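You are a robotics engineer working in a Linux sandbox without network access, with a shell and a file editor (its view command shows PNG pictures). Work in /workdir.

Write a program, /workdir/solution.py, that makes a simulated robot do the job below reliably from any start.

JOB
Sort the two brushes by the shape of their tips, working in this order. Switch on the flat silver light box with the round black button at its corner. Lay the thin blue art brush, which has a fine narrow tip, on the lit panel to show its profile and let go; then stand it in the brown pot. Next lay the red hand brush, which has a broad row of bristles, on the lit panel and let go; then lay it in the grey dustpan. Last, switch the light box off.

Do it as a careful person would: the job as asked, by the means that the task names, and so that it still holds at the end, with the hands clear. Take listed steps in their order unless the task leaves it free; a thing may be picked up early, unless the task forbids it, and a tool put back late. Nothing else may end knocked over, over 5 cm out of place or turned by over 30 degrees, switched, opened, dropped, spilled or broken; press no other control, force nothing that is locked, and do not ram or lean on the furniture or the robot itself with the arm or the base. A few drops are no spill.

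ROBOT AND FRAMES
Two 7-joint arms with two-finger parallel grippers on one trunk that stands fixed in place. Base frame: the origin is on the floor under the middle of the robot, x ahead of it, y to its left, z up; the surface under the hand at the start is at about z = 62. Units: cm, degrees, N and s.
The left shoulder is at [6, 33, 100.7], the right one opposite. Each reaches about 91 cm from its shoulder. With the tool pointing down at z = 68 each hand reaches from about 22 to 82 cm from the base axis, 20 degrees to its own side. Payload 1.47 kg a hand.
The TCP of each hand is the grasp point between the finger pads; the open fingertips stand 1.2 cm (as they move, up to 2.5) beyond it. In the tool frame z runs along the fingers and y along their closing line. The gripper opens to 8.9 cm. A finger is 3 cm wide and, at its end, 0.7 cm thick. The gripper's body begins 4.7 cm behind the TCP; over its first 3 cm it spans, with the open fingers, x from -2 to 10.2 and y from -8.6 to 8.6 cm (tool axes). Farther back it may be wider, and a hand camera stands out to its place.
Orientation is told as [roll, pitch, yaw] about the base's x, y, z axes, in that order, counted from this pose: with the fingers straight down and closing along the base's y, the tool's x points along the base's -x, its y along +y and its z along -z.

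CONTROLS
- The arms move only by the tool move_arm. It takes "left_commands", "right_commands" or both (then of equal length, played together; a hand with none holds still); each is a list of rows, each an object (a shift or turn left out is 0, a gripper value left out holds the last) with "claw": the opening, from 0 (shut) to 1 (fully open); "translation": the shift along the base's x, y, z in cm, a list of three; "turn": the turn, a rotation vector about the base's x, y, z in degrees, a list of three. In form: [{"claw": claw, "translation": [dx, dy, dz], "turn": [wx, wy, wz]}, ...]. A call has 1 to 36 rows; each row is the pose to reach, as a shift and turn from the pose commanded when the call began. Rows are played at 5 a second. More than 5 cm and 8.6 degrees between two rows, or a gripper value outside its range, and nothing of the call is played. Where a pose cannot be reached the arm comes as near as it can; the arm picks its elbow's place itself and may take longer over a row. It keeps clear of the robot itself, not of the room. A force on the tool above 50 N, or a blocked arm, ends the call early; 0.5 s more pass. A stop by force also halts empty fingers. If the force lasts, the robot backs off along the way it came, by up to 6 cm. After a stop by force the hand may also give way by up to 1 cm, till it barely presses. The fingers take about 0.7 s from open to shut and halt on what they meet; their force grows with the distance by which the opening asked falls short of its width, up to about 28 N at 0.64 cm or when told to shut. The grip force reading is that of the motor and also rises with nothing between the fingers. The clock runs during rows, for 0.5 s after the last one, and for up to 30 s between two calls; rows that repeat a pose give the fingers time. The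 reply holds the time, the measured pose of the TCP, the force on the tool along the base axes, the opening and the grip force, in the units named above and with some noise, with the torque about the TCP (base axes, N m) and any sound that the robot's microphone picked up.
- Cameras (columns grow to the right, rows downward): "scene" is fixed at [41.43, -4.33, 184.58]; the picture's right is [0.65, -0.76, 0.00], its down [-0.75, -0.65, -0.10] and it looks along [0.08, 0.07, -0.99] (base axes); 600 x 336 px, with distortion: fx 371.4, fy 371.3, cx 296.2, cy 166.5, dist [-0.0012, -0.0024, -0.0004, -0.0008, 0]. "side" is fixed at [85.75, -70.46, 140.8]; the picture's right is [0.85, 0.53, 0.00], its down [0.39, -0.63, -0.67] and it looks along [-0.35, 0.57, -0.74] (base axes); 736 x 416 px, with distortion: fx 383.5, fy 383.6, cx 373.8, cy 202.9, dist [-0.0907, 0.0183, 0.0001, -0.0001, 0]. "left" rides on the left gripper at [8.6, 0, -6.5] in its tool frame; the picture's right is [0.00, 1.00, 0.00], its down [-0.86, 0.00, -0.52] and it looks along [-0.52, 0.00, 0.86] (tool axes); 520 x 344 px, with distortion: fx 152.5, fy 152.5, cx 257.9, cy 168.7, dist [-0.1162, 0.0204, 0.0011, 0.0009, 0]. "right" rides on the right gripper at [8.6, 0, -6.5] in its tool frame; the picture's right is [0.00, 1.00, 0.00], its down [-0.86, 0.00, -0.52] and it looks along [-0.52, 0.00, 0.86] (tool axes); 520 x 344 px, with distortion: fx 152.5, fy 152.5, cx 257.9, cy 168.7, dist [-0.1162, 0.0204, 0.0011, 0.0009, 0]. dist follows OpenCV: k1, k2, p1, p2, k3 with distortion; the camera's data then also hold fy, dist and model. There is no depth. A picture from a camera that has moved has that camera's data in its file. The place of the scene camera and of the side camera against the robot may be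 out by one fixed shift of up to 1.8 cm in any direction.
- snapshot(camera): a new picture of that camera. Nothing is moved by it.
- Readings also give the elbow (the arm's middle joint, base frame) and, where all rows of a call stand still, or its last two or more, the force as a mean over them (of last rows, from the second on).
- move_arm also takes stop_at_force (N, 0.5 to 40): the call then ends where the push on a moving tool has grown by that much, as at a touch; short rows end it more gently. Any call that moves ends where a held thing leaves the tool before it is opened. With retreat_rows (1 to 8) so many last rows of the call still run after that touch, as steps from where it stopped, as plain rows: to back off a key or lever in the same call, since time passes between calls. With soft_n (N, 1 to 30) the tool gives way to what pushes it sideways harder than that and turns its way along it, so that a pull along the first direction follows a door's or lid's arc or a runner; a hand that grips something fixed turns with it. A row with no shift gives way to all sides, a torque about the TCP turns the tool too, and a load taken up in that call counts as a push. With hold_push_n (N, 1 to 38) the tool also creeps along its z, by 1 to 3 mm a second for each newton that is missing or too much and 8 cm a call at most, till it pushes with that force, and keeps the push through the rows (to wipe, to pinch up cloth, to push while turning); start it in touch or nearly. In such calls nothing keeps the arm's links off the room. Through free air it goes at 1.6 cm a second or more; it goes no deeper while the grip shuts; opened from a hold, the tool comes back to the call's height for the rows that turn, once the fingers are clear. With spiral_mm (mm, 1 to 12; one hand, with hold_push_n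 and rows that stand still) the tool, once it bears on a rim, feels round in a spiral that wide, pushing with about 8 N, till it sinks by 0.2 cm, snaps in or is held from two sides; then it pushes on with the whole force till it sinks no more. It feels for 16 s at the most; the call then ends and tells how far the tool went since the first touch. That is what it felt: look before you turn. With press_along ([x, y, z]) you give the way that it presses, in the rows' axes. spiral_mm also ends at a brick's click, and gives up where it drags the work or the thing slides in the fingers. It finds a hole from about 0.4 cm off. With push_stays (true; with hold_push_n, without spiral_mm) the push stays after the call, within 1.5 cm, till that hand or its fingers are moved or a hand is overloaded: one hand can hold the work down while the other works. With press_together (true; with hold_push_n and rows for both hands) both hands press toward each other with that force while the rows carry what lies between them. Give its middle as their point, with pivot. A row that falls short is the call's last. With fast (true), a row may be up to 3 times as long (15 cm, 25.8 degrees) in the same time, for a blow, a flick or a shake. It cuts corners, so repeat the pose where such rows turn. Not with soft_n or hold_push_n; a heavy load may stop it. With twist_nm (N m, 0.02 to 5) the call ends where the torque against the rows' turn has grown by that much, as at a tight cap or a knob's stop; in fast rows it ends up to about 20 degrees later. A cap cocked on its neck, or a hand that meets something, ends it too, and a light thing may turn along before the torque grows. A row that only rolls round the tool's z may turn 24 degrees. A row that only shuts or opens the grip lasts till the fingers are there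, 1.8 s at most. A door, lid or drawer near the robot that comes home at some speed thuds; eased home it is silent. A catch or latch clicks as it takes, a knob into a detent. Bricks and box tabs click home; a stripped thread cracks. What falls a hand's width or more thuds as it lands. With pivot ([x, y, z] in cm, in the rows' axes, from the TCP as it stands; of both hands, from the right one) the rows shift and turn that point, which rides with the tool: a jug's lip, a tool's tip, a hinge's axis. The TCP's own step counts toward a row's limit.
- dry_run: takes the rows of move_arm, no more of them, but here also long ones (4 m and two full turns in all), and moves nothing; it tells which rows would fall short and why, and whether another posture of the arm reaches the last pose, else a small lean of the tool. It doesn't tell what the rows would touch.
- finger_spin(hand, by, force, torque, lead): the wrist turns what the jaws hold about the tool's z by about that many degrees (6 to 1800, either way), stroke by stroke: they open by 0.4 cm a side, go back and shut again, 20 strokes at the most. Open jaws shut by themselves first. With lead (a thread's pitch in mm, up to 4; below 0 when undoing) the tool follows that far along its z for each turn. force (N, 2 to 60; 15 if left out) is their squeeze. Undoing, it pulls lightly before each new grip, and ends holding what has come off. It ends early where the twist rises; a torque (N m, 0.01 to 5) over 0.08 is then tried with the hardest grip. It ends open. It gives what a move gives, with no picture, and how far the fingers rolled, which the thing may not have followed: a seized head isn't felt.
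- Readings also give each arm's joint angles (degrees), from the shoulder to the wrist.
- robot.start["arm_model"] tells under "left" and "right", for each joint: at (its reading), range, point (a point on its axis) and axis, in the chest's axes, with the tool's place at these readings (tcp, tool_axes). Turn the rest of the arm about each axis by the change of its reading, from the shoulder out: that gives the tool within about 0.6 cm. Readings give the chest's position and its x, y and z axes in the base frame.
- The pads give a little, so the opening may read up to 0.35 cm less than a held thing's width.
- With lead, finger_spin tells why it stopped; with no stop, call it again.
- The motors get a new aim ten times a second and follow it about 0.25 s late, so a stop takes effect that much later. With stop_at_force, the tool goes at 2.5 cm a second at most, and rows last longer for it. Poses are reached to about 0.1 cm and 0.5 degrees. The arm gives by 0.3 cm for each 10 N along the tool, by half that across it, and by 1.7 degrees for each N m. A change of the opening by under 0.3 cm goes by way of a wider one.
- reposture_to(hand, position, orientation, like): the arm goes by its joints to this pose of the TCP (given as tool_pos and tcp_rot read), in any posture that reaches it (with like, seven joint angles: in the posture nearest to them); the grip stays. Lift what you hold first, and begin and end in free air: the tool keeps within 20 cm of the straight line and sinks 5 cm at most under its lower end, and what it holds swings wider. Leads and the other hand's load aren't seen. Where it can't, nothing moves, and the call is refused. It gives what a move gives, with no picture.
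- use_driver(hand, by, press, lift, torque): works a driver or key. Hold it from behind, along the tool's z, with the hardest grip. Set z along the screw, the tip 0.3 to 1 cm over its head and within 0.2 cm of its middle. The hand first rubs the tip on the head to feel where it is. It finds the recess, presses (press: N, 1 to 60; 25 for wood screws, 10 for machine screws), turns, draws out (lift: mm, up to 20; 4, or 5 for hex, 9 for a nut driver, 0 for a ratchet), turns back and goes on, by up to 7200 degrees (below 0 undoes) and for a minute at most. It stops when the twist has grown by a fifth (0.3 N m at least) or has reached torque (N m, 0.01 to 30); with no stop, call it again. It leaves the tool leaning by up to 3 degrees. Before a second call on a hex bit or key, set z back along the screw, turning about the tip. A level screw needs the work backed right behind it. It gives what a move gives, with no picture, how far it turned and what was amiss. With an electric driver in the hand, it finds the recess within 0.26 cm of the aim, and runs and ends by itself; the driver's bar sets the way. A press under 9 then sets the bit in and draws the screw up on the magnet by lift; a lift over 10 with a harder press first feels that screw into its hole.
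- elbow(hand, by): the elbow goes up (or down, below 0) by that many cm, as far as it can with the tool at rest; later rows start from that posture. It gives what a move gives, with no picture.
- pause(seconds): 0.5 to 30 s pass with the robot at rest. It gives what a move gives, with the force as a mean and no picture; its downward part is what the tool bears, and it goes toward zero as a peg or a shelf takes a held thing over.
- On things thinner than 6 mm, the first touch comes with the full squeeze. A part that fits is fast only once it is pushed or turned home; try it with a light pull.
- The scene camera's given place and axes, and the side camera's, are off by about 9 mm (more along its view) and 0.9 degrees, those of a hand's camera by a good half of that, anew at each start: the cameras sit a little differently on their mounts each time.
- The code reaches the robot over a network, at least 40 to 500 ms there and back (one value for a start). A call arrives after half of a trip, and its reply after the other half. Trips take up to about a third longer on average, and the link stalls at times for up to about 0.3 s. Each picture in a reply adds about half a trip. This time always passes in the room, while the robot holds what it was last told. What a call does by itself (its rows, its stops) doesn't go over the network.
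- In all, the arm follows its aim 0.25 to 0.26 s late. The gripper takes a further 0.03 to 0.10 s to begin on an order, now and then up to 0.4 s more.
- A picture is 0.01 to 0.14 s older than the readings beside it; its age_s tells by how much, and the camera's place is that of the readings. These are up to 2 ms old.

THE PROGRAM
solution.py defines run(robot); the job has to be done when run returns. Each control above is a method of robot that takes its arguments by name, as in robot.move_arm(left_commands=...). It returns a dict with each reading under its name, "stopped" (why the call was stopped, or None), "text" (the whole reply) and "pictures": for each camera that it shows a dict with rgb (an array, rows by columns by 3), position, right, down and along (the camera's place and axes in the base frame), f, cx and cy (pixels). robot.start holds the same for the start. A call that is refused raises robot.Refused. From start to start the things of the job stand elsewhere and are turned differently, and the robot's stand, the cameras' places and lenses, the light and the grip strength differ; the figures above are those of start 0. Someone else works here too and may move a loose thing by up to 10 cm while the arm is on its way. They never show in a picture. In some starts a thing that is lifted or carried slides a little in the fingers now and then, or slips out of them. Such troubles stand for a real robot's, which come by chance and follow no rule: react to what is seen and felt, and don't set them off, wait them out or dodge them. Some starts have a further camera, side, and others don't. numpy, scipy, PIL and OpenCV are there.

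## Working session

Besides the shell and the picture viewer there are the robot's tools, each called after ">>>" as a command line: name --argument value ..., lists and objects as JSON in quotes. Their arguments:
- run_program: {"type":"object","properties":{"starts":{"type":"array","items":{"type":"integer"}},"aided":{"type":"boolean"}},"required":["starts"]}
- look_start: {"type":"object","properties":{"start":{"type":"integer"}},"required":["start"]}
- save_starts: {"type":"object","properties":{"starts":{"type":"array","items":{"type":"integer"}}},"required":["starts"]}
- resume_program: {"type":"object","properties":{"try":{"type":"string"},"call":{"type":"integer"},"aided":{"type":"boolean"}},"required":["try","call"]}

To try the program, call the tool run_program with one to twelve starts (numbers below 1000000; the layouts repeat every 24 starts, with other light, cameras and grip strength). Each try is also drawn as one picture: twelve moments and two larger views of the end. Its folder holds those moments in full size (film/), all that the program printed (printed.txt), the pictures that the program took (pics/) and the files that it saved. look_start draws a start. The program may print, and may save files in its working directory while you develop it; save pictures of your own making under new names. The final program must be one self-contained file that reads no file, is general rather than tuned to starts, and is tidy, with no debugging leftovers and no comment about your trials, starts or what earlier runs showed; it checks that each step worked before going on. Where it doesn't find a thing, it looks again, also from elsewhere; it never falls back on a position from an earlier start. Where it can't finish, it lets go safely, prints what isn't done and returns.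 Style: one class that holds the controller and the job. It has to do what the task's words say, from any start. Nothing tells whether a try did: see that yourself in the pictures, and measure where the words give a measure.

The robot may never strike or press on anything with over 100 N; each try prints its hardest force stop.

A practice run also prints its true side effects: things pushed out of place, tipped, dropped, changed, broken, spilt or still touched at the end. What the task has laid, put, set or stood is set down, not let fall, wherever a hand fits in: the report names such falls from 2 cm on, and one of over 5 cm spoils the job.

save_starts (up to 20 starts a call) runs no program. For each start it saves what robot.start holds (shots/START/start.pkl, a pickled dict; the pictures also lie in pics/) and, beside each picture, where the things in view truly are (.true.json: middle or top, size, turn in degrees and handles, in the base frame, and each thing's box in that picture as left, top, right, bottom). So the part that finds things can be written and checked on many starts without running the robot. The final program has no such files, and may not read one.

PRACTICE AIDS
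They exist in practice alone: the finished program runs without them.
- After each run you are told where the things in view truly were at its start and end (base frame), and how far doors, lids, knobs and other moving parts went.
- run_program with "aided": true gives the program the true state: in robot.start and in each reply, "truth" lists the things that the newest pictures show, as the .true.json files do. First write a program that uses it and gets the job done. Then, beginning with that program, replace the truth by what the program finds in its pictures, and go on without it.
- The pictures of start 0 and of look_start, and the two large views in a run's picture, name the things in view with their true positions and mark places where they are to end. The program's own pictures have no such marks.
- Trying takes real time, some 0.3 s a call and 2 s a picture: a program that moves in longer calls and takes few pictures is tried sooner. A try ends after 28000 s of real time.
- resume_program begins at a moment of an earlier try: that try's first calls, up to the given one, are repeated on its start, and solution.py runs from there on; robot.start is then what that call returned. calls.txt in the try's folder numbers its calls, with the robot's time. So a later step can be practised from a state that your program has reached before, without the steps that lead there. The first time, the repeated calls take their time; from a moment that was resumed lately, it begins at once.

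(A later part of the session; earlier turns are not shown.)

```bash
cd /workdir; for s in 19 33 4 5 28; do echo == $s; grep -B7 "not between" runs/047_start$s/printed.txt | grep -v "snap\|dustpan:\|pot:\|art brush:" | cut -c1-190 | head -14; done
```

```text
== 19
#50 move l t151 p[66.77, 3.73, 75.29] r[-0.3, 22.3, -118.4] F[0.2, 0.9, 0.1] w3.06 q[36, 58, -7, 66, -19, 59, 105] 
#51 move l t157 p[68.28, 6.55, 67.06] r[-0.2, 22.3, -118.4] F[0.7, -0.6, 0.8] w3.06 q[34, 68, -8, 63, -19, 52, 105] stopped in row 23 (left hand): the force on the tool changed by as much as
   between_fingers ['left', 'art brush'] -> False  (0.0s)
Setback: the art brush is not between the fingers
--
#127 move r t390 p[70.04, -25.1, 79.08] r[0.0, -0.1, 122.8] F[0.1, -0.2, -0.3] w3.94 q[4, 46, 4, 80, -4, 54, 66] 
   hand brush: True [ 65.9 -22.6  62.  304.9] brush on its left d0.8 sc [(0.57, 1.0), (0.69, 1.0), (0.96, 1.0), (0.64, 0.84)] err [-1.1  0.1] 1 tilt 88
#129 move r t394 p[70.28, -25.04, 76.05] r[0.0, -0.2, 124.7] F[-0.3, 0.3, 0.9] w3.94 q[4, 49, 4, 79, -4, 52, 65] 
#130 move r t400 p[70.27, -25.04, 67.86] r[0.1, -0.2, 124.7] F[0.7, 0.1, 1.3] w3.94 q[4, 58, 4, 77, -4, 45, 64] stopped in row 21 (right hand): the force on the tool changed by as much as wa
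Setback: the hand brush is not between the fingers
--
#134 move r t409 p[68.14, -22.14, 78.84] r[-0.2, 15.0, 123.0] F[-0.3, 0.2, 0.2] w3.98 q[18, 40, -5, 93, -16, 44, 82] 
   hand brush: True [ 66.1 -22.8  62.  304.4] brush on its left d0.8 sc [(0.6, 1.0), (0.69, 1.0), (0.99, 1.0), (0.66, 0.97)] err [-0.9 -0.1] 0 tilt 88
#136 move r t414 p[68.7, -22.8, 76.06] r[-0.1, 14.9, 124.9] F[0.8, 0.1, -0.2] w3.98 q[16, 44, -5, 92, -17, 40, 81] 
== 33
   hand brush: True [ 71.1   5.8  64.2 278. ] brush on its back d0.6 sc [0, (0.96, 1.0), 0, 0] err [ 0.1 -0. ] -1 tilt 177
#62 move l t148 p[71.34, 4.16, 76.62] r[0.5, 14.9, 98.0] F[0.2, 0.7, 0.0] w6.28 q[23, 59, -5, 63, 22, 54, -74] 
#63 move l t153 p[71.73, 1.88, 67.79] r[0.5, 14.9, 98.0] F[-0.1, 1.0, -0.1] w6.28 q[24, 73, -3, 51, 21, 50, -72] 
   between_fingers ['left', 'hand brush'] -> False  (0.0s)
Setback: the hand brush is not between the fingers
--
   hand brush: True [ 70.9 -22.7  62.  301.2] brush on its back d0.7 sc [0, (1.0, 1.0), (0.64, 1.0), 0] err [-0.3  0.6] -1 tilt 173
#99 move r t256 p[71.71, -24.0, 74.39] r[0.0, 14.9, 121.4] F[-0.6, 0.5, 0.3] w6.28 q[34, 56, -32, 82, 16, 44, 64] 
#100 move r t262 p[72.81, -25.98, 66.15] r[0.0, 14.9, 121.4] F[-0.1, 0.9, 1.0] w6.28 q[29, 67, -28, 75, 18, 39, 63] stopped in row 23 (right hand): the force on the tool changed by as much a
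   between_fingers ['right', 'hand brush'] -> False  (0.0s)
Setback: the hand brush is not between the fingers
--
#110 move r t285 p[71.79, -24.51, 77.27] r[0.3, -14.8, -58.5] F[-0.6, -0.5, -0.5] w6.3 q[3, 48, 11, 81, -30, 49, -92] 
   hand brush: True [ 71.4 -23.9  62.  301.7] brush on its back d0.7 sc [0, (0.93, 0.93), 0, 0] err [ 0.2 -0.6] -0 tilt 173
== 4
#77 move r t203 p[63.46, -12.74, 77.75] r[0.1, 29.9, -91.0] F[1.3, -0.2, -0.8] w3.98 q[7, 38, 5, 100, 40, 43, -108] 
   hand brush: True [ 61.5  -0.9  62.  269.8] brush on its left d0.8 sc [(0.59, 0.91), (0.71, 1.0), (0.95, 0.99), (0.65, 1.0)] err [-1.2 -0.2] 3 tilt 90
#79 move r t206 p[63.52, -11.24, 75.18] r[0.0, 29.9, -90.5] F[-0.2, 0.2, 0.7] w3.98 q[8, 42, 6, 98, 40, 40, -108] 
#80 move r t210 p[63.7, -7.67, 69.28] r[-0.1, 29.9, -90.5] F[0.2, 0.2, 2.3] w3.98 q[12, 52, 7, 92, 43, 35, -109] stopped in row 16 (right hand): the force on the tool changed by as much as w
Setback: the hand brush is not between the fingers
--
#91 move r t238 p[63.24, -12.34, 80.48] r[-0.1, -25.0, 90.5] F[0.8, 0.2, 0.3] w3.92 q[28, 37, -19, 98, 48, 52, 71] 
   hand brush: True [ 61.   -0.4  62.  271.3] brush on its left d0.9 sc [0, (0.76, 1.0), (0.95, 1.0), (0.62, 0.84)] err [-1.7  0.1] 2 tilt 90
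#93 move r t242 p[63.24, -9.8, 75.52] r[-0.1, -24.9, 91.5] F[0.4, -0.7, -0.3] w3.92 q[28, 43, -16, 95, 50, 47, 70] 
#94 move r t245 p[63.17, -6.86, 69.16] r[0.0, -24.9, 91.5] F[-0.8, 0.9, 1.6] w3.96 q[28, 52, -12, 90, 53, 42, 68] stopped in row 17 (right hand): the force on the tool changed by as much as 
Setback: the hand brush is not between the fingers
== 5
#76 move l t192 p[51.37, -1.3, 78.94] r[0.4, -14.7, 101.7] F[-0.8, 0.3, -0.8] w4.0 q[35, 40, 7, 89, -15, 64, -30] 
   hand brush: True [ 53.7  -1.6  62.  103.7] brush on its left d0.9 sc [(0.57, 0.67), 0, (0.81, 0.87), (0.66, 0.91)] err [ 1.2 -0.4] 2 tilt 100
#78 move l t196 p[51.08, -0.99, 76.05] r[0.2, -14.9, 103.4] F[-0.2, -0.8, 0.1] w4.0 q[35, 42, 6, 90, -15, 61, -28] 
#79 move l t201 p[50.53, 1.19, 68.03] r[0.2, -14.9, 103.4] F[-0.1, -0.5, 0.6] w4.0 q[34, 49, 5, 94, -17, 51, -26] stopped in row 22 (left hand): the force on the tool changed by as much as w
Setback: the hand brush is not between the fingers
--
#84 move l t216 p[51.5, -1.04, 78.9] r[0.1, 14.8, -77.8] F[1.1, -0.3, 0.6] w4.0 q[60, 43, -25, 89, 8, 63, 137] 
   hand brush: True [ 53.5  -0.9  62.  101.8] brush on its left d0.7 sc [(0.59, 0.98), (0.68, 1.0), (1.0, 1.0), (0.68, 1.0)] err [1.  0.3] -0 tilt 100
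#86 move l t220 p[51.11, 0.04, 76.05] r[0.1, 14.8, -77.8] F[-0.1, -0.9, 0.2] w4.0 q[60, 44, -26, 93, 10, 59, 135] 
#87 move l t224 p[50.57, 2.13, 68.09] r[0.2, 14.8, -77.8] F[-0.7, -0.6, 1.4] w4.0 q[58, 51, -24, 96, 12, 48, 134] stopped in row 21 (left hand): the force on the tool changed by as much as w
Setback: the hand brush is not between the fingers
--
#97 move r t257 p[52.17, -4.27, 78.38] r[0.3, -25.1, 102.6] F[-0.6, -0.4, -0.3] w3.95 q[22, 28, 3, 115, 39, 39, 72] 
   hand brush: True [ 54.   -2.2  62.  102.5] brush on its left d0.9 sc [0, 0, (0.81, 0.87), (0.69, 0.94)] err [ 1.5 -1. ] 1 tilt 100
== 28
#90 move r t234 p[67.06, -15.83, 79.02] r[0.1, 14.9, -148.6] F[0.1, 0.0, -0.6] w3.93 q[13, 36, 3, 102, 6, 28, -22] 
   hand brush: True [ 76.2 -13.1  62.  213.5] brush on its right d0.8 sc [0, (0.66, 0.94), (0.66, 1.0), (0.95, 0.97)] err [-0.3 -1.5] -1 tilt 90
#92 move r t238 p[68.83, -15.25, 76.16] r[0.1, 14.8, -146.6] F[-1.2, -0.1, -0.4] w3.93 q[12, 42, 4, 97, 5, 27, -24] 
#93 move r t242 p[70.44, -14.39, 69.24] r[0.2, 14.9, -146.6] F[-0.5, -0.2, 1.2] w3.93 q[13, 54, 3, 89, 5, 23, -23] stopped in row 17 (right hand): the force on the tool changed by as much as
Setback: the hand brush is not between the fingers
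--
#99 move r t261 p[70.05, -14.05, 79.03] r[-0.2, 0.2, -149.6] F[0.9, -0.3, 0.4] w3.97 q[15, 51, 2, 71, -2, 58, -13] 
   hand brush: True [ 75.3 -13.6  62.  212.4] brush on its right d0.9 sc [0, 0, (0.67, 1.0), (0.88, 0.9)] err [-1.2 -1.9] 0 tilt 90
#101 move r t265 p[70.28, -14.09, 76.13] r[-0.2, 0.1, -148.0] F[-1.0, 0.6, 0.3] w3.97 q[15, 54, 2, 71, -2, 56, -15] 
#102 move r t269 p[70.28, -14.05, 69.14] r[-0.1, 0.1, -148.0] F[0.1, -0.9, 1.0] w4.02 q[15, 62, 2, 69, -2, 50, -15] stopped in row 17 (right hand): the force on the tool changed by as much a
Setback: the hand brush is not between the fingers
```

```bash
cd /workdir; cat src/30_vision.py
```

```text
    # ------------------------------------------------------------------ cameras

    @staticmethod
    def distort(view, x, y):
        k1, k2, p1, p2, k3 = view["dist"]
        square = x * x + y * y
        gain = 1 + square * (k1 + square * (k2 + square * k3))
        return (x * gain + 2 * p1 * x * y + p2 * (square + 2 * x * x),
                y * gain + 2 * p2 * x * y + p1 * (square + 2 * y * y))

    def project(self, view, points):
        """Columns and rows of base-frame points; those behind the lens fall outside the picture."""
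        seen = (points - view["origin"]).astype(np.float32) @ view["axes"].T.astype(np.float32)
        depth = np.maximum(seen[..., 2], 1e-3)
        x, y = np.clip(seen[..., 0] / depth, -3, 3), np.clip(seen[..., 1] / depth, -3, 3)
        x, y = self.distort(view, x, y)
        return x * view["f"][0] + view["centre"][0], y * view["f"][1] + view["centre"][1]

    def unproject(self, view, pixels):
        """Unit rays of pixels, in the camera's axes."""
        goal = (pixels - view["centre"]) / view["f"]
        plain = goal.copy()
        for _ in range(40):
            plain += 0.5 * (goal - np.stack(self.distort(view, plain[..., 0], plain[..., 1]), -1))
        rays = np.concatenate([plain, np.ones_like(plain[..., :1])], -1)
        return rays / np.linalg.norm(rays, axis=-1, keepdims=True)

    def lens(self, camera, picture):
        """The place, axes and optics of the camera that took a picture."""
        axes = np.array([picture["right"], picture["down"], picture["along"]], float)
        axes /= np.linalg.norm(axes, axis=1, keepdims=True)
        return {"camera": camera, "axes": axes,
                "origin": np.array(picture["position"]) + self.camera_shift.get(camera, np.zeros(3)) @ axes,
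                "f": (float(picture["f"]), float(picture.get("fy", picture["f"]))),
                "centre": (float(picture["cx"]), float(picture["cy"])),
                "dist": [float(k) for k in picture.get("dist", np.zeros(5))]}

    def snapshot(self, camera):
        return self.robot.snapshot(camera=camera)["pictures"][camera]

    def look(self, camera):
        return self.make_view(camera, self.snapshot(camera))

    def calibrate(self, hand, pictures):
        """Correct a hand camera's place by where it sees the open fingertips."""
        levels = [picture["rgb"].max(2).astype(np.float32) for picture in pictures]
        levels = [level / max(np.percentile(level[200:280, 140:380], 10), 1) for level in levels]
        for level in [np.max(levels, 0)] + levels:
            dark = cv2.morphologyEx((level[175:] < 1.55).astype(np.uint8), cv2.MORPH_OPEN, np.ones((3, 3)))
            labels = cv2.connectedComponents(dark)[1]
            tips = []
            for first, last in ((150, 230), (285, 365)):
                counts = np.bincount(labels[60:90, first:last].ravel(), minlength=2)
                rows, columns = np.nonzero(labels[:, first:last] == counts[1:].argmax() + 1)
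                if len(rows):
                    tips.append([first + columns[rows < rows.min() + 5].mean(), 175 + rows.min()])
            if len(tips) < 2 or abs(tips[0][1] - tips[1][1]) > 3 or tips[0][1] < 180:
                continue
            view = self.lens(hand, pictures[-1])
            tcp, tool = self.measured(hand)
            rays = self.unproject(view, np.array(tips)) @ view["axes"]
            across = np.eye(3) - rays[:, :, None] * rays[:, None]
            ends = tcp + FINGERTIPS @ tool.T
            shift = np.linalg.solve(across.sum(0), np.einsum("nij,nj->i", across, ends)) - view["origin"]
            if np.linalg.norm(shift) < 2.5:
                self.camera_shift[hand] += view["axes"] @ shift
                return

    def unhidden(self, view, rays):
        """Which rays pass the arms and what they hold."""
        clear = np.ones(rays.shape[:2], bool)
        for hand in HANDS:
            balls = self.present_balls(hand)
            own = hand == view["camera"]
            for *middle, radius in balls[len(LINK_BALLS):-3] if own else balls:
                offset = middle - view["origin"]
                room = offset @ offset - (radius + (0.2 if own else 1.0)) ** 2
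                if room > 0:
                    clear &= rays @ offset < np.sqrt(room)
        return clear

    def wood_tone(self, camera, tones, on_desk):
        """The desk's log colour, against which all colours are judged whatever the light."""
        if camera not in self.wood:
            bright = tones[tones[..., 1] > np.percentile(tones[..., 1], 40)]
            warmth = bright[:, 0] - bright[:, 2]
            grey = np.median(bright[warmth < np.percentile(warmth, 40)], 0)
            self.wood[camera] = grey - grey[1] + WOOD_TONE
        for slack in (0.06, 0.04):
            change = tones - self.wood[camera]
            alike = on_desk & (np.abs(np.diff(change)) < slack).all(-1) & (np.abs(change[..., 1]) < 0.7)
            if alike.sum() > 200:
                self.wood[camera] = np.median(tones[alike], 0)
        return self.wood[camera]

    def panel_level(self, levels, places):
        """How bright the lit panel comes out in a picture with these levels at these places of the desk."""
        levels = levels[self.ground(places) > DESK_Z] if self.shining else []
        level = np.percentile(levels, 80) if len(levels) > 50 else 0
        return level if 165 < level < 245 else 245

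    def make_view(self, camera, picture):
        """A picture with its lens and, for each colour, a map from -1 (no) over 0 (hidden) to 1."""
        view = self.lens(camera, picture)
        rgb = picture["rgb"]
        height, width = rgb.shape[:2]
        if camera not in self.rays:
            pixels = np.stack(np.meshgrid(np.arange(1.0, width, 3), np.arange(1.0, height, 3)), -1)
            self.rays[camera] = self.unproject(view, pixels)
        rays = self.rays[camera] @ view["axes"]
        clear = self.unhidden(view, rays)
        ground = view["origin"] + rays * (view["origin"][2] - DESK_Z) / np.maximum(-rays[..., 2:], 1e-3)
        tone = np.log(cv2.GaussianBlur(rgb.astype(np.float32), (0, 0), 0.6) + 3)
        tone -= self.wood_tone(camera, tone[1::3, 1::3], clear & self.on_desk(ground, 0)).astype(np.float32)
        light = tone.mean(2)
        red_green, green_blue = tone[..., 0] - tone[..., 1], tone[..., 1] - tone[..., 2]
        warmth = red_green + green_blue
        ramp = self.ramp
        level = rgb.astype(np.float32).mean(2)
        bright = level / self.panel_level(level[1::3, 1::3][clear], ground[clear])
        around = cv2.morphologyEx(bright, cv2.MORPH_CLOSE, np.ones((13, 13)))
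        white = ramp(bright, 0.82, 0.9)
        streak = ramp(around - bright, 0.03, 0.2) * ramp(around, 0.84, 0.9)  # a thin shadow on the lit panel
        glare = ramp(cv2.blur(white, (45, 45)), 0.0, 0.4)  # which washes colours out
        red = ramp((red_green - np.maximum(green_blue, 0)) * (1 + glare), 0.18, 0.45)
        olive = ramp((green_blue - red_green) * (1 + glare), 0.03, 0.13) * ramp(-red_green, -0.14, -0.08)
        neutral = np.maximum(ramp(-warmth, 0.10, 0.28), white)
        colours = {
            "wood": ramp(-np.abs(warmth), -0.28, -0.10) * ramp(-red_green, -0.25, -0.12) * ramp(light, -0.7, -0.4),
            "warm": ramp(warmth, -0.25, 0.0),
            "silver": neutral * ramp(light, -0.35, -0.1),
            "grey": neutral * ramp(-light, -0.3, -0.1) * ramp(light, -1.0, -0.6),
            "black": ramp(-light, 0.45, 0.95) * ramp(-red_green, -0.3, -0.1),
            "dark": ramp(-light, -0.05, 0.65),
            "red": red,
            "maroon": ramp(red_green, 0.05, 0.2) * ramp(-green_blue, 0.0, 0.1),
            "brown": ramp(green_blue, 0.05, 0.2) * ramp(red_green, -0.02, 0.08),
            "bristly": ramp(cv2.blur(np.maximum(olive * (1 - white), streak * (1 - red)), (5, 5)), 0.05, 0.45),
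            "cool": np.maximum(ramp(-warmth, 0.0, 0.8) * (1 - white), streak),
            "blue": np.maximum(ramp(-green_blue, 0.22, 0.42) * ramp(-warmth, 0.3, 0.5), streak),
            "white": white,
        }
        seen = np.kron(clear, np.ones((3, 3), np.float32))
        seen = cv2.copyMakeBorder(seen, 0, 3, 0, 3, cv2.BORDER_REPLICATE)[:height, :width]
        view["maps"] = {name: (2 * value - 1).astype(np.float32) * seen for name, value in colours.items()}
        view["maps"].update(seen=np.ascontiguousarray(seen), tone=tone, level=level)
        return view

    def sample(self, view, points, *names):
        """The named maps' values where base-frame points appear."""
        columns, rows = self.project(view, points)
        count = columns.size
        block = [np.resize(axis.astype(np.float32), (count // 1024 + 1, 1024)) for axis in (columns, rows)]
        values = [cv2.remap(view["maps"][name], *block, cv2.INTER_LINEAR) for name in names]
        values = [v.reshape(-1, *v.shape[2:])[:count].reshape(columns.shape + v.shape[2:]) for v in values]
        return values[0] if len(names) == 1 else values

    # ------------------------------------------------------------------ finding things

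    def make_shapes(self):
        """For each form of a thing: the least score, search steps (cm, degrees), turn of symmetry, and parts.

        A part is (colour, weight, points); a weight below 0 says that the colour is absent there.
        """
        grid, span = self.grid, np.linspace

        def ring(radius, z, count=16):
            return radius * self.heading(np.arange(count) * 360 / count) + [0, 0, z]

        def frame(x, y, z):
            return np.vstack([grid([-x, x], span(-y, y, 14), z), grid(span(-x, x, 11), [-y, y], z)])

        def ends(reach):
            return np.vstack([grid(reach, 0, 5.2), grid(np.negative(reach), 0, 7.0)])

        shaft = span(-7.5, 7.5, 14)
        head, handle = span(-0.5, 13.4, 10), span(-13.4, -2.5, 8)
        leaning = span([3.0, 0, 8.8], [6.6, 0, 13.6], 8)  # the shaft above the pot's rim
        beside = np.vstack([leaning + step for step in ([0, 1, 0], [0, -1, 0], [0.8, 0, -0.6], [-0.8, 0, 0.6])])
        shapes = {
            "light box": (0.5, 2.0, 6, 180, [
                ("silver", 3, np.vstack([frame(15.3, 20.3, 2.2), frame(8, 12, 2.2)[::3]])),
                ("wood", 1, frame(17.8, 22.8, 1.0)), ("silver", -2, frame(17.0, 22.0, 1.5))]),
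            "lit panel": (0.5, 1.5, 6, 180, [
                ("white", 1, np.vstack([frame(*PANEL_HALF - inset, BOX_HEIGHT) for inset in (0.8, 3)])),
                ("white", -1, frame(*PANEL_HALF + 0.8, BOX_HEIGHT))]),
            "button": (0.35, 0.3, 360, 360, [
                ("dark", 1, np.vstack([ring(0.55, 0, 8), ring(0.25, 0, 4)])), ("dark", -1, ring(1.3, 0))]),
            "art brush": (0.22, 0.4, 3, 180, [
                ("cool", 3, grid(shaft, 0, ART_RADIUS)), ("blue", 2, grid(shaft, 0, ART_RADIUS)),
                ("cool", -3, grid(shaft, [-1.0, 1.0], ART_RADIUS)),
                ("blue", -0.5, grid([-9.2, -8.6, 8.6, 9.2], 0, ART_RADIUS))]),
            "standing brush": (0.45, 0.5, 5, 360, [("blue", 1, leaning), ("blue", -0.5, beside)]),
            "hand brush": (0.55, 0.8, 5, 360, [
                ("red", 3, grid(head, [-1.0, 0, 1.0], 5.6)), ("red", 2, grid(handle, [-0.4, 0.4], 6.7)),
                ("red", -2, grid(head, [-2.6, 2.6], 5.6)), ("red", -2, grid(handle, [-1.7, 1.7], 6.7)),
                ("red", 1, ends([13.0, 13.4, 13.8])), ("red", -1, ends([14.6, 15.2, 16.0])),
                ("wood", -1, grid(span(1, 11, 6), 0, [2, 3.5]))]),
            "brush on its back": (0.67, 0.8, 5, 360, [
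                ("bristly", 4, grid(span(-0.5, 13.4, 9), [-2.0, 2.0], 5.4)), ("red", 3, grid(handle[1:-2], 0, 1.2)),
                ("bristly", -2, grid([-2.2, -3.0, 15.0, 15.8], [-2.4, 2.4], 6.2)),
                ("red", -1, grid(handle[:-2], [-1.8, 1.8], 1.2)), ("red", -2, grid(head[1:-1], 0, 6.0)),
                ("white", -1, grid(head[1:], [-1.0, 1.0], 2.0))]),
            "pot": (0.4, 0.8, 360, 360, [
                ("brown", 2, np.vstack([ring(2.7, z, 8) for z in (1, 3, 5)])), ("brown", 2, ring(3.2, 8.2)),
                ("brown", -2, ring(4.5, 8.5)), ("brown", -1, ring(4.3, 0.3))]),
            "dustpan": (0.5, 1.2, 5, 360, [
                ("grey", 2, grid([1, 5, 9], span(-9, 9, 5), 0.3)), ("grey", 1, grid(12.2, span(-10, 10, 9), 0.3)),
                ("black", 3, grid([13.7, 16.5], span(-11.3, 11.3, 9), 0.3)),
                ("black", -1, grid(17.9, span(-11, 11, 9), 0)),
                ("black", -1, grid([15.5, 16.7], [-13.0, 13.0], 0)),
                ("grey", 1, grid(span(-15, -6, 6), 0, 5.3)),
                ("grey", -1, grid(span(-15, -9, 4), [-2.5, 2.5], 5.3))]),
        }
        grip = span([-13.2, 4.0, 2.2], [-2.5, 3.35, 2.2], 9)
        parts = [("red", 3, grid(head, 2.3, 3.4)), ("red", 2, grip), ("bristly", 3, grid(head, [-1.6, 0.4], 3.0)),
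                 ("red", -2, grid(head, 0.8, 3.4)), ("red", -1, grid(head[2:], 4.2, 1.0)),
                 ("red", -2, np.vstack([grip + [0, 1.6, 0], grip - [0, 1.6, 0]])),
                 ("red", 1, np.array([[13.2, 2.3, 3.4], [-13.5, 4.0, 1.8]])),
                 ("red", -1, np.array([[15.1, 2.3, 2.0], [-15.0, 4.0, 1.8]]))]
        for form, back in ON_SIDE.items():
            shapes[form] = (0.5, 0.8, 5, 360, [(*part[:2], part[2] * [1, back, 1]) for part in parts])
        return shapes

    def agreement(self, view, parts, poses):
        """How well a thing at these poses explains the picture (-1 to 1), and the share in sight."""
        total = sum(abs(weight) for _, weight, _ in parts)
        score, share = 0.0, 0.0
        for colour, weight, points in parts:
            value, seen = self.sample(view, self.to_base(poses[:, None], points), colour, "seen")
            score = score + weight * value.mean(1) / total
            share = share + abs(weight) * seen.mean(1) / total
        return score, share

    def match(self, view, form, middle, radius, least_share=0.5):
        """The pose within a radius that best explains the picture: (pose, score, share in sight), or None."""
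        least_score, step, turn, symmetry, parts = self.shapes[form]
        offsets = self.grid(*[np.arange(-radius, radius + step / 2, step)] * 2, 0)
        places = middle[:3] + offsets[np.linalg.norm(offsets, axis=1) <= radius + step]
        places = places[self.on_desk(places, 3.0)]
        if not len(places):
            return None
        if form != "button":
            places[:, 2] = DESK_Z if form in FORMS["light box"] else self.ground(places)
        colour, _, points = parts[0]
        promise = self.sample(view, places + [0, 0, points[:, 2].mean()], colour)
        places = places[np.argsort(-promise)[:1000]]
        yaws = np.arange(0, symmetry, turn)
        poses = np.column_stack([np.repeat(places, len(yaws), 0), np.tile(yaws, len(places))])
        if form in FORMS["hand brush"] and "hand brush" in self.handled:
            poses[:, 2] = np.maximum(*[self.ground(self.to_base(poses, [x, 0, 0])) for x in (HAND_BALANCE, 12)])
        sparse = [(colour, weight, points[::1 + len(points) // 20]) for colour, weight, points in parts]
        scores = self.agreement(view, sparse, poses)[0]
        around = np.arange(-2, 3) / 2
        nudges = self.grid(around * step, around * step, 0, around * turn if turn < 360 else 0)
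        found = []
        for _ in range(4):
            pose = poses[scores.argmax()]
            alike = np.abs(self.wrap(poses[:, 3] - pose[3])) < 20
            scores[alike & (np.linalg.norm(poses[:, :2] - pose[:2], axis=1) < 4 * step)] = -1
            for scale in (1.5, 1.0, 0.5, 0.3):
                trials = pose + nudges * scale
                value = self.agreement(view, parts, trials)[0]
                weight = np.exp((value - value.max()) / 0.004)
                pose = weight @ trials / weight.sum()
            score, share = self.agreement(view, parts, pose[None])
            found.append((pose, float(score[0]), float(share[0])))
        pose, score, share = max(found, key=lambda hit: hit[1])
        if share < least_share or score < share * (least_score + 0.3 * (1 - share)):
            return None
        return pose, score, share

    def fit_desk(self, views):
        """The desk's pose, square to the light box, from its back and side edges."""
        def edges(x, y):
            return np.vstack([self.grid(np.linspace(-30, 30, 16), [-y, y], 0),
                              self.grid(x, np.linspace(-44, 44, 23), 0)])

        parts = [("warm", -np.sign(offset), edges(*DESK_HALF + offset)) for offset in (-3, -1, 1, 3)]
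        box = self.things["light box"]
        box = box + [0, 0, 0, 180 * (self.heading(box[3]) @ box[:3] < 0)]
        poses = self.compose(box, self.grid(np.arange(-18, 19), np.arange(-27, 28), 0, 0))
        return poses[sum(self.agreement(view, parts, poses)[0] for view in views).argmax()]

    def on_desk(self, places, beyond):
        if "desk" not in self.things:
            return (places[..., 0] > 12) & (np.hypot(places[..., 0], places[..., 1]) < 110)
        return (np.abs(self.to_local(self.things["desk"], places)[..., :2]) < DESK_HALF + beyond).all(-1)

    def ground(self, places):
        """The height of the desk or the light box under these places."""
        on_box = (np.abs(self.to_local(self.things["light box"], places)[..., :2]) < BOX_HALF).all(-1)
        return DESK_Z + BOX_HEIGHT * on_box

    def face_box(self, view, pose):
        """Turn a light box's outline so that its button is at the right corner."""
        if "light box" in self.things:
            return pose + [0, 0, 0, 180 * (abs(self.wrap(pose[3] - self.things["light box"][3])) > 90)]
        best, faced = 0, None
        for turned in (pose, pose + [0, 0, 0, 180]):
            hit = self.match(view, "button", self.to_base(turned, BUTTON), 2.0)
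            if hit and hit[1] > best:
                best, faced = hit[1], turned
        return faced

    def art_brush_fits(self, view, shaft):
        """Poses of the art brush on the line of its shaft, and how well each fits the colours along it."""
        along = np.arange(-20, 20, 0.2)
        strip = self.to_base(shaft, self.grid(along, np.linspace(-1.4, 1.4, 15), ART_RADIUS))
        tone, seen = self.sample(view, strip.reshape(-1, 15, 3), "tone", "seen")
        left, right = tone[:, :2].mean(1), tone[:, -2:].mean(1)
        plain = (seen.min(1) > 0.9) & (np.abs(left - right).max(1) < 0.35)
        contrast = tone.mean(1) - (left + right) / 2
        measured = np.stack([contrast[:, 2] - contrast[:, 0], -contrast.mean(1)]) * plain
        middles, sides = self.grid(np.arange(-9, 9, 0.1), [1, -1]).T
        places = sides[:, None] * (along - middles[:, None])
        expected = np.stack([np.interp(places, ART_PROFILE[0], row) for row in ART_PROFILE[1:]], 1) * plain
        sizes = np.linalg.norm(expected, axis=2) * np.linalg.norm(measured, axis=1)
        fits = ((expected * measured).sum(2) / np.maximum(sizes, 1e-6)) @ [0.6, 0.4]
        return self.compose(shaft, np.column_stack([middles, 0 * middles, 0 * middles, 90 - 90 * sides])), fits

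    def find_lamp(self, views):
        """Keep clear of the dark red shade over the desk: the space that looks so from every side."""
        points = self.to_base(self.things["desk"], self.grid(
            np.arange(-30, 36, 1.5), np.arange(-48, 55, 1.5), np.arange(20, 52, 1.5)))
        votes = np.array([self.sample(view, points, "maroon") for view in views])
        hull = points[((votes > 0.3).sum(0) >= 2) & (votes > -0.3).all(0)]
        if len(hull) < 40:
            return False
        middle = np.median(hull, 0)
        hull = hull[np.linalg.norm(hull - middle, axis=1) < 13]
        self.things["lamp"] = np.append(hull.mean(0), 0)
        self.solids["lamp"] = (5.0, [(0, 0, 1, 0, 0, 9, 8)])
        return True

    def spot(self, view, name, form, reach, least_share):
        """Look for one form of a thing, within reach of where it was or anywhere: (pose, score, share), or None."""
        if form == "standing brush":
            return self.match(view, form, self.things["pot"], 0.5, least_share)
        middle, radius = (self.things[name], reach) if reach else (np.array([45, 0, DESK_Z]), 95)
        hit = self.match(view, form, middle, radius, least_share)
        if not hit:
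            return None
        pose = hit[0]
        if name == "light box":
            pose = self.face_box(view, pose)
            if form == "lit panel" and pose is not None:
                pose = self.compose(pose, [-PANEL_MIDDLE[0], 0, 0, 0])
        elif form == "art brush":
            poses, fits = self.art_brush_fits(view, pose)
            poses[:, 2] = self.ground(poses[:, :3])
            pose = poses[fits.argmax()] if fits.max() > 0.7 else None
        return None if pose is None else (pose, *hit[1:])

    def notice(self, views, name, reach=None, least_share=0.65, any_form=True):
        """Update a thing's pose from the best of these pictures; tells whether any showed it."""
        found = []
        for view in views:
            for form in FORMS.get(name, [name]) if any_form else [self.form.get(name, name)]:
                hit = self.spot(view, name, form, reach, least_share)
                if hit:
                    pose, score, share = hit
                    distance = np.linalg.norm(pose[:3] - view["origin"])
                    doubt = (0.3 + 0.0006 * distance ** 2 if view["camera"] in HANDS else 4.5) / share ** 3
                    found.append((score - 0.05 * doubt, doubt, form if form in self.solids else name, pose))
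        if not found:
            return False
        _, doubt, form, pose = max(found, key=lambda hit: hit[0])
        known = self.doubt.get(name, np.inf)
        if doubt <= known + 0.3 or not self.near(pose, self.things[name], doubt + known):
            self.things[name], self.form[name], self.doubt[name] = pose, form, doubt
        return True
```

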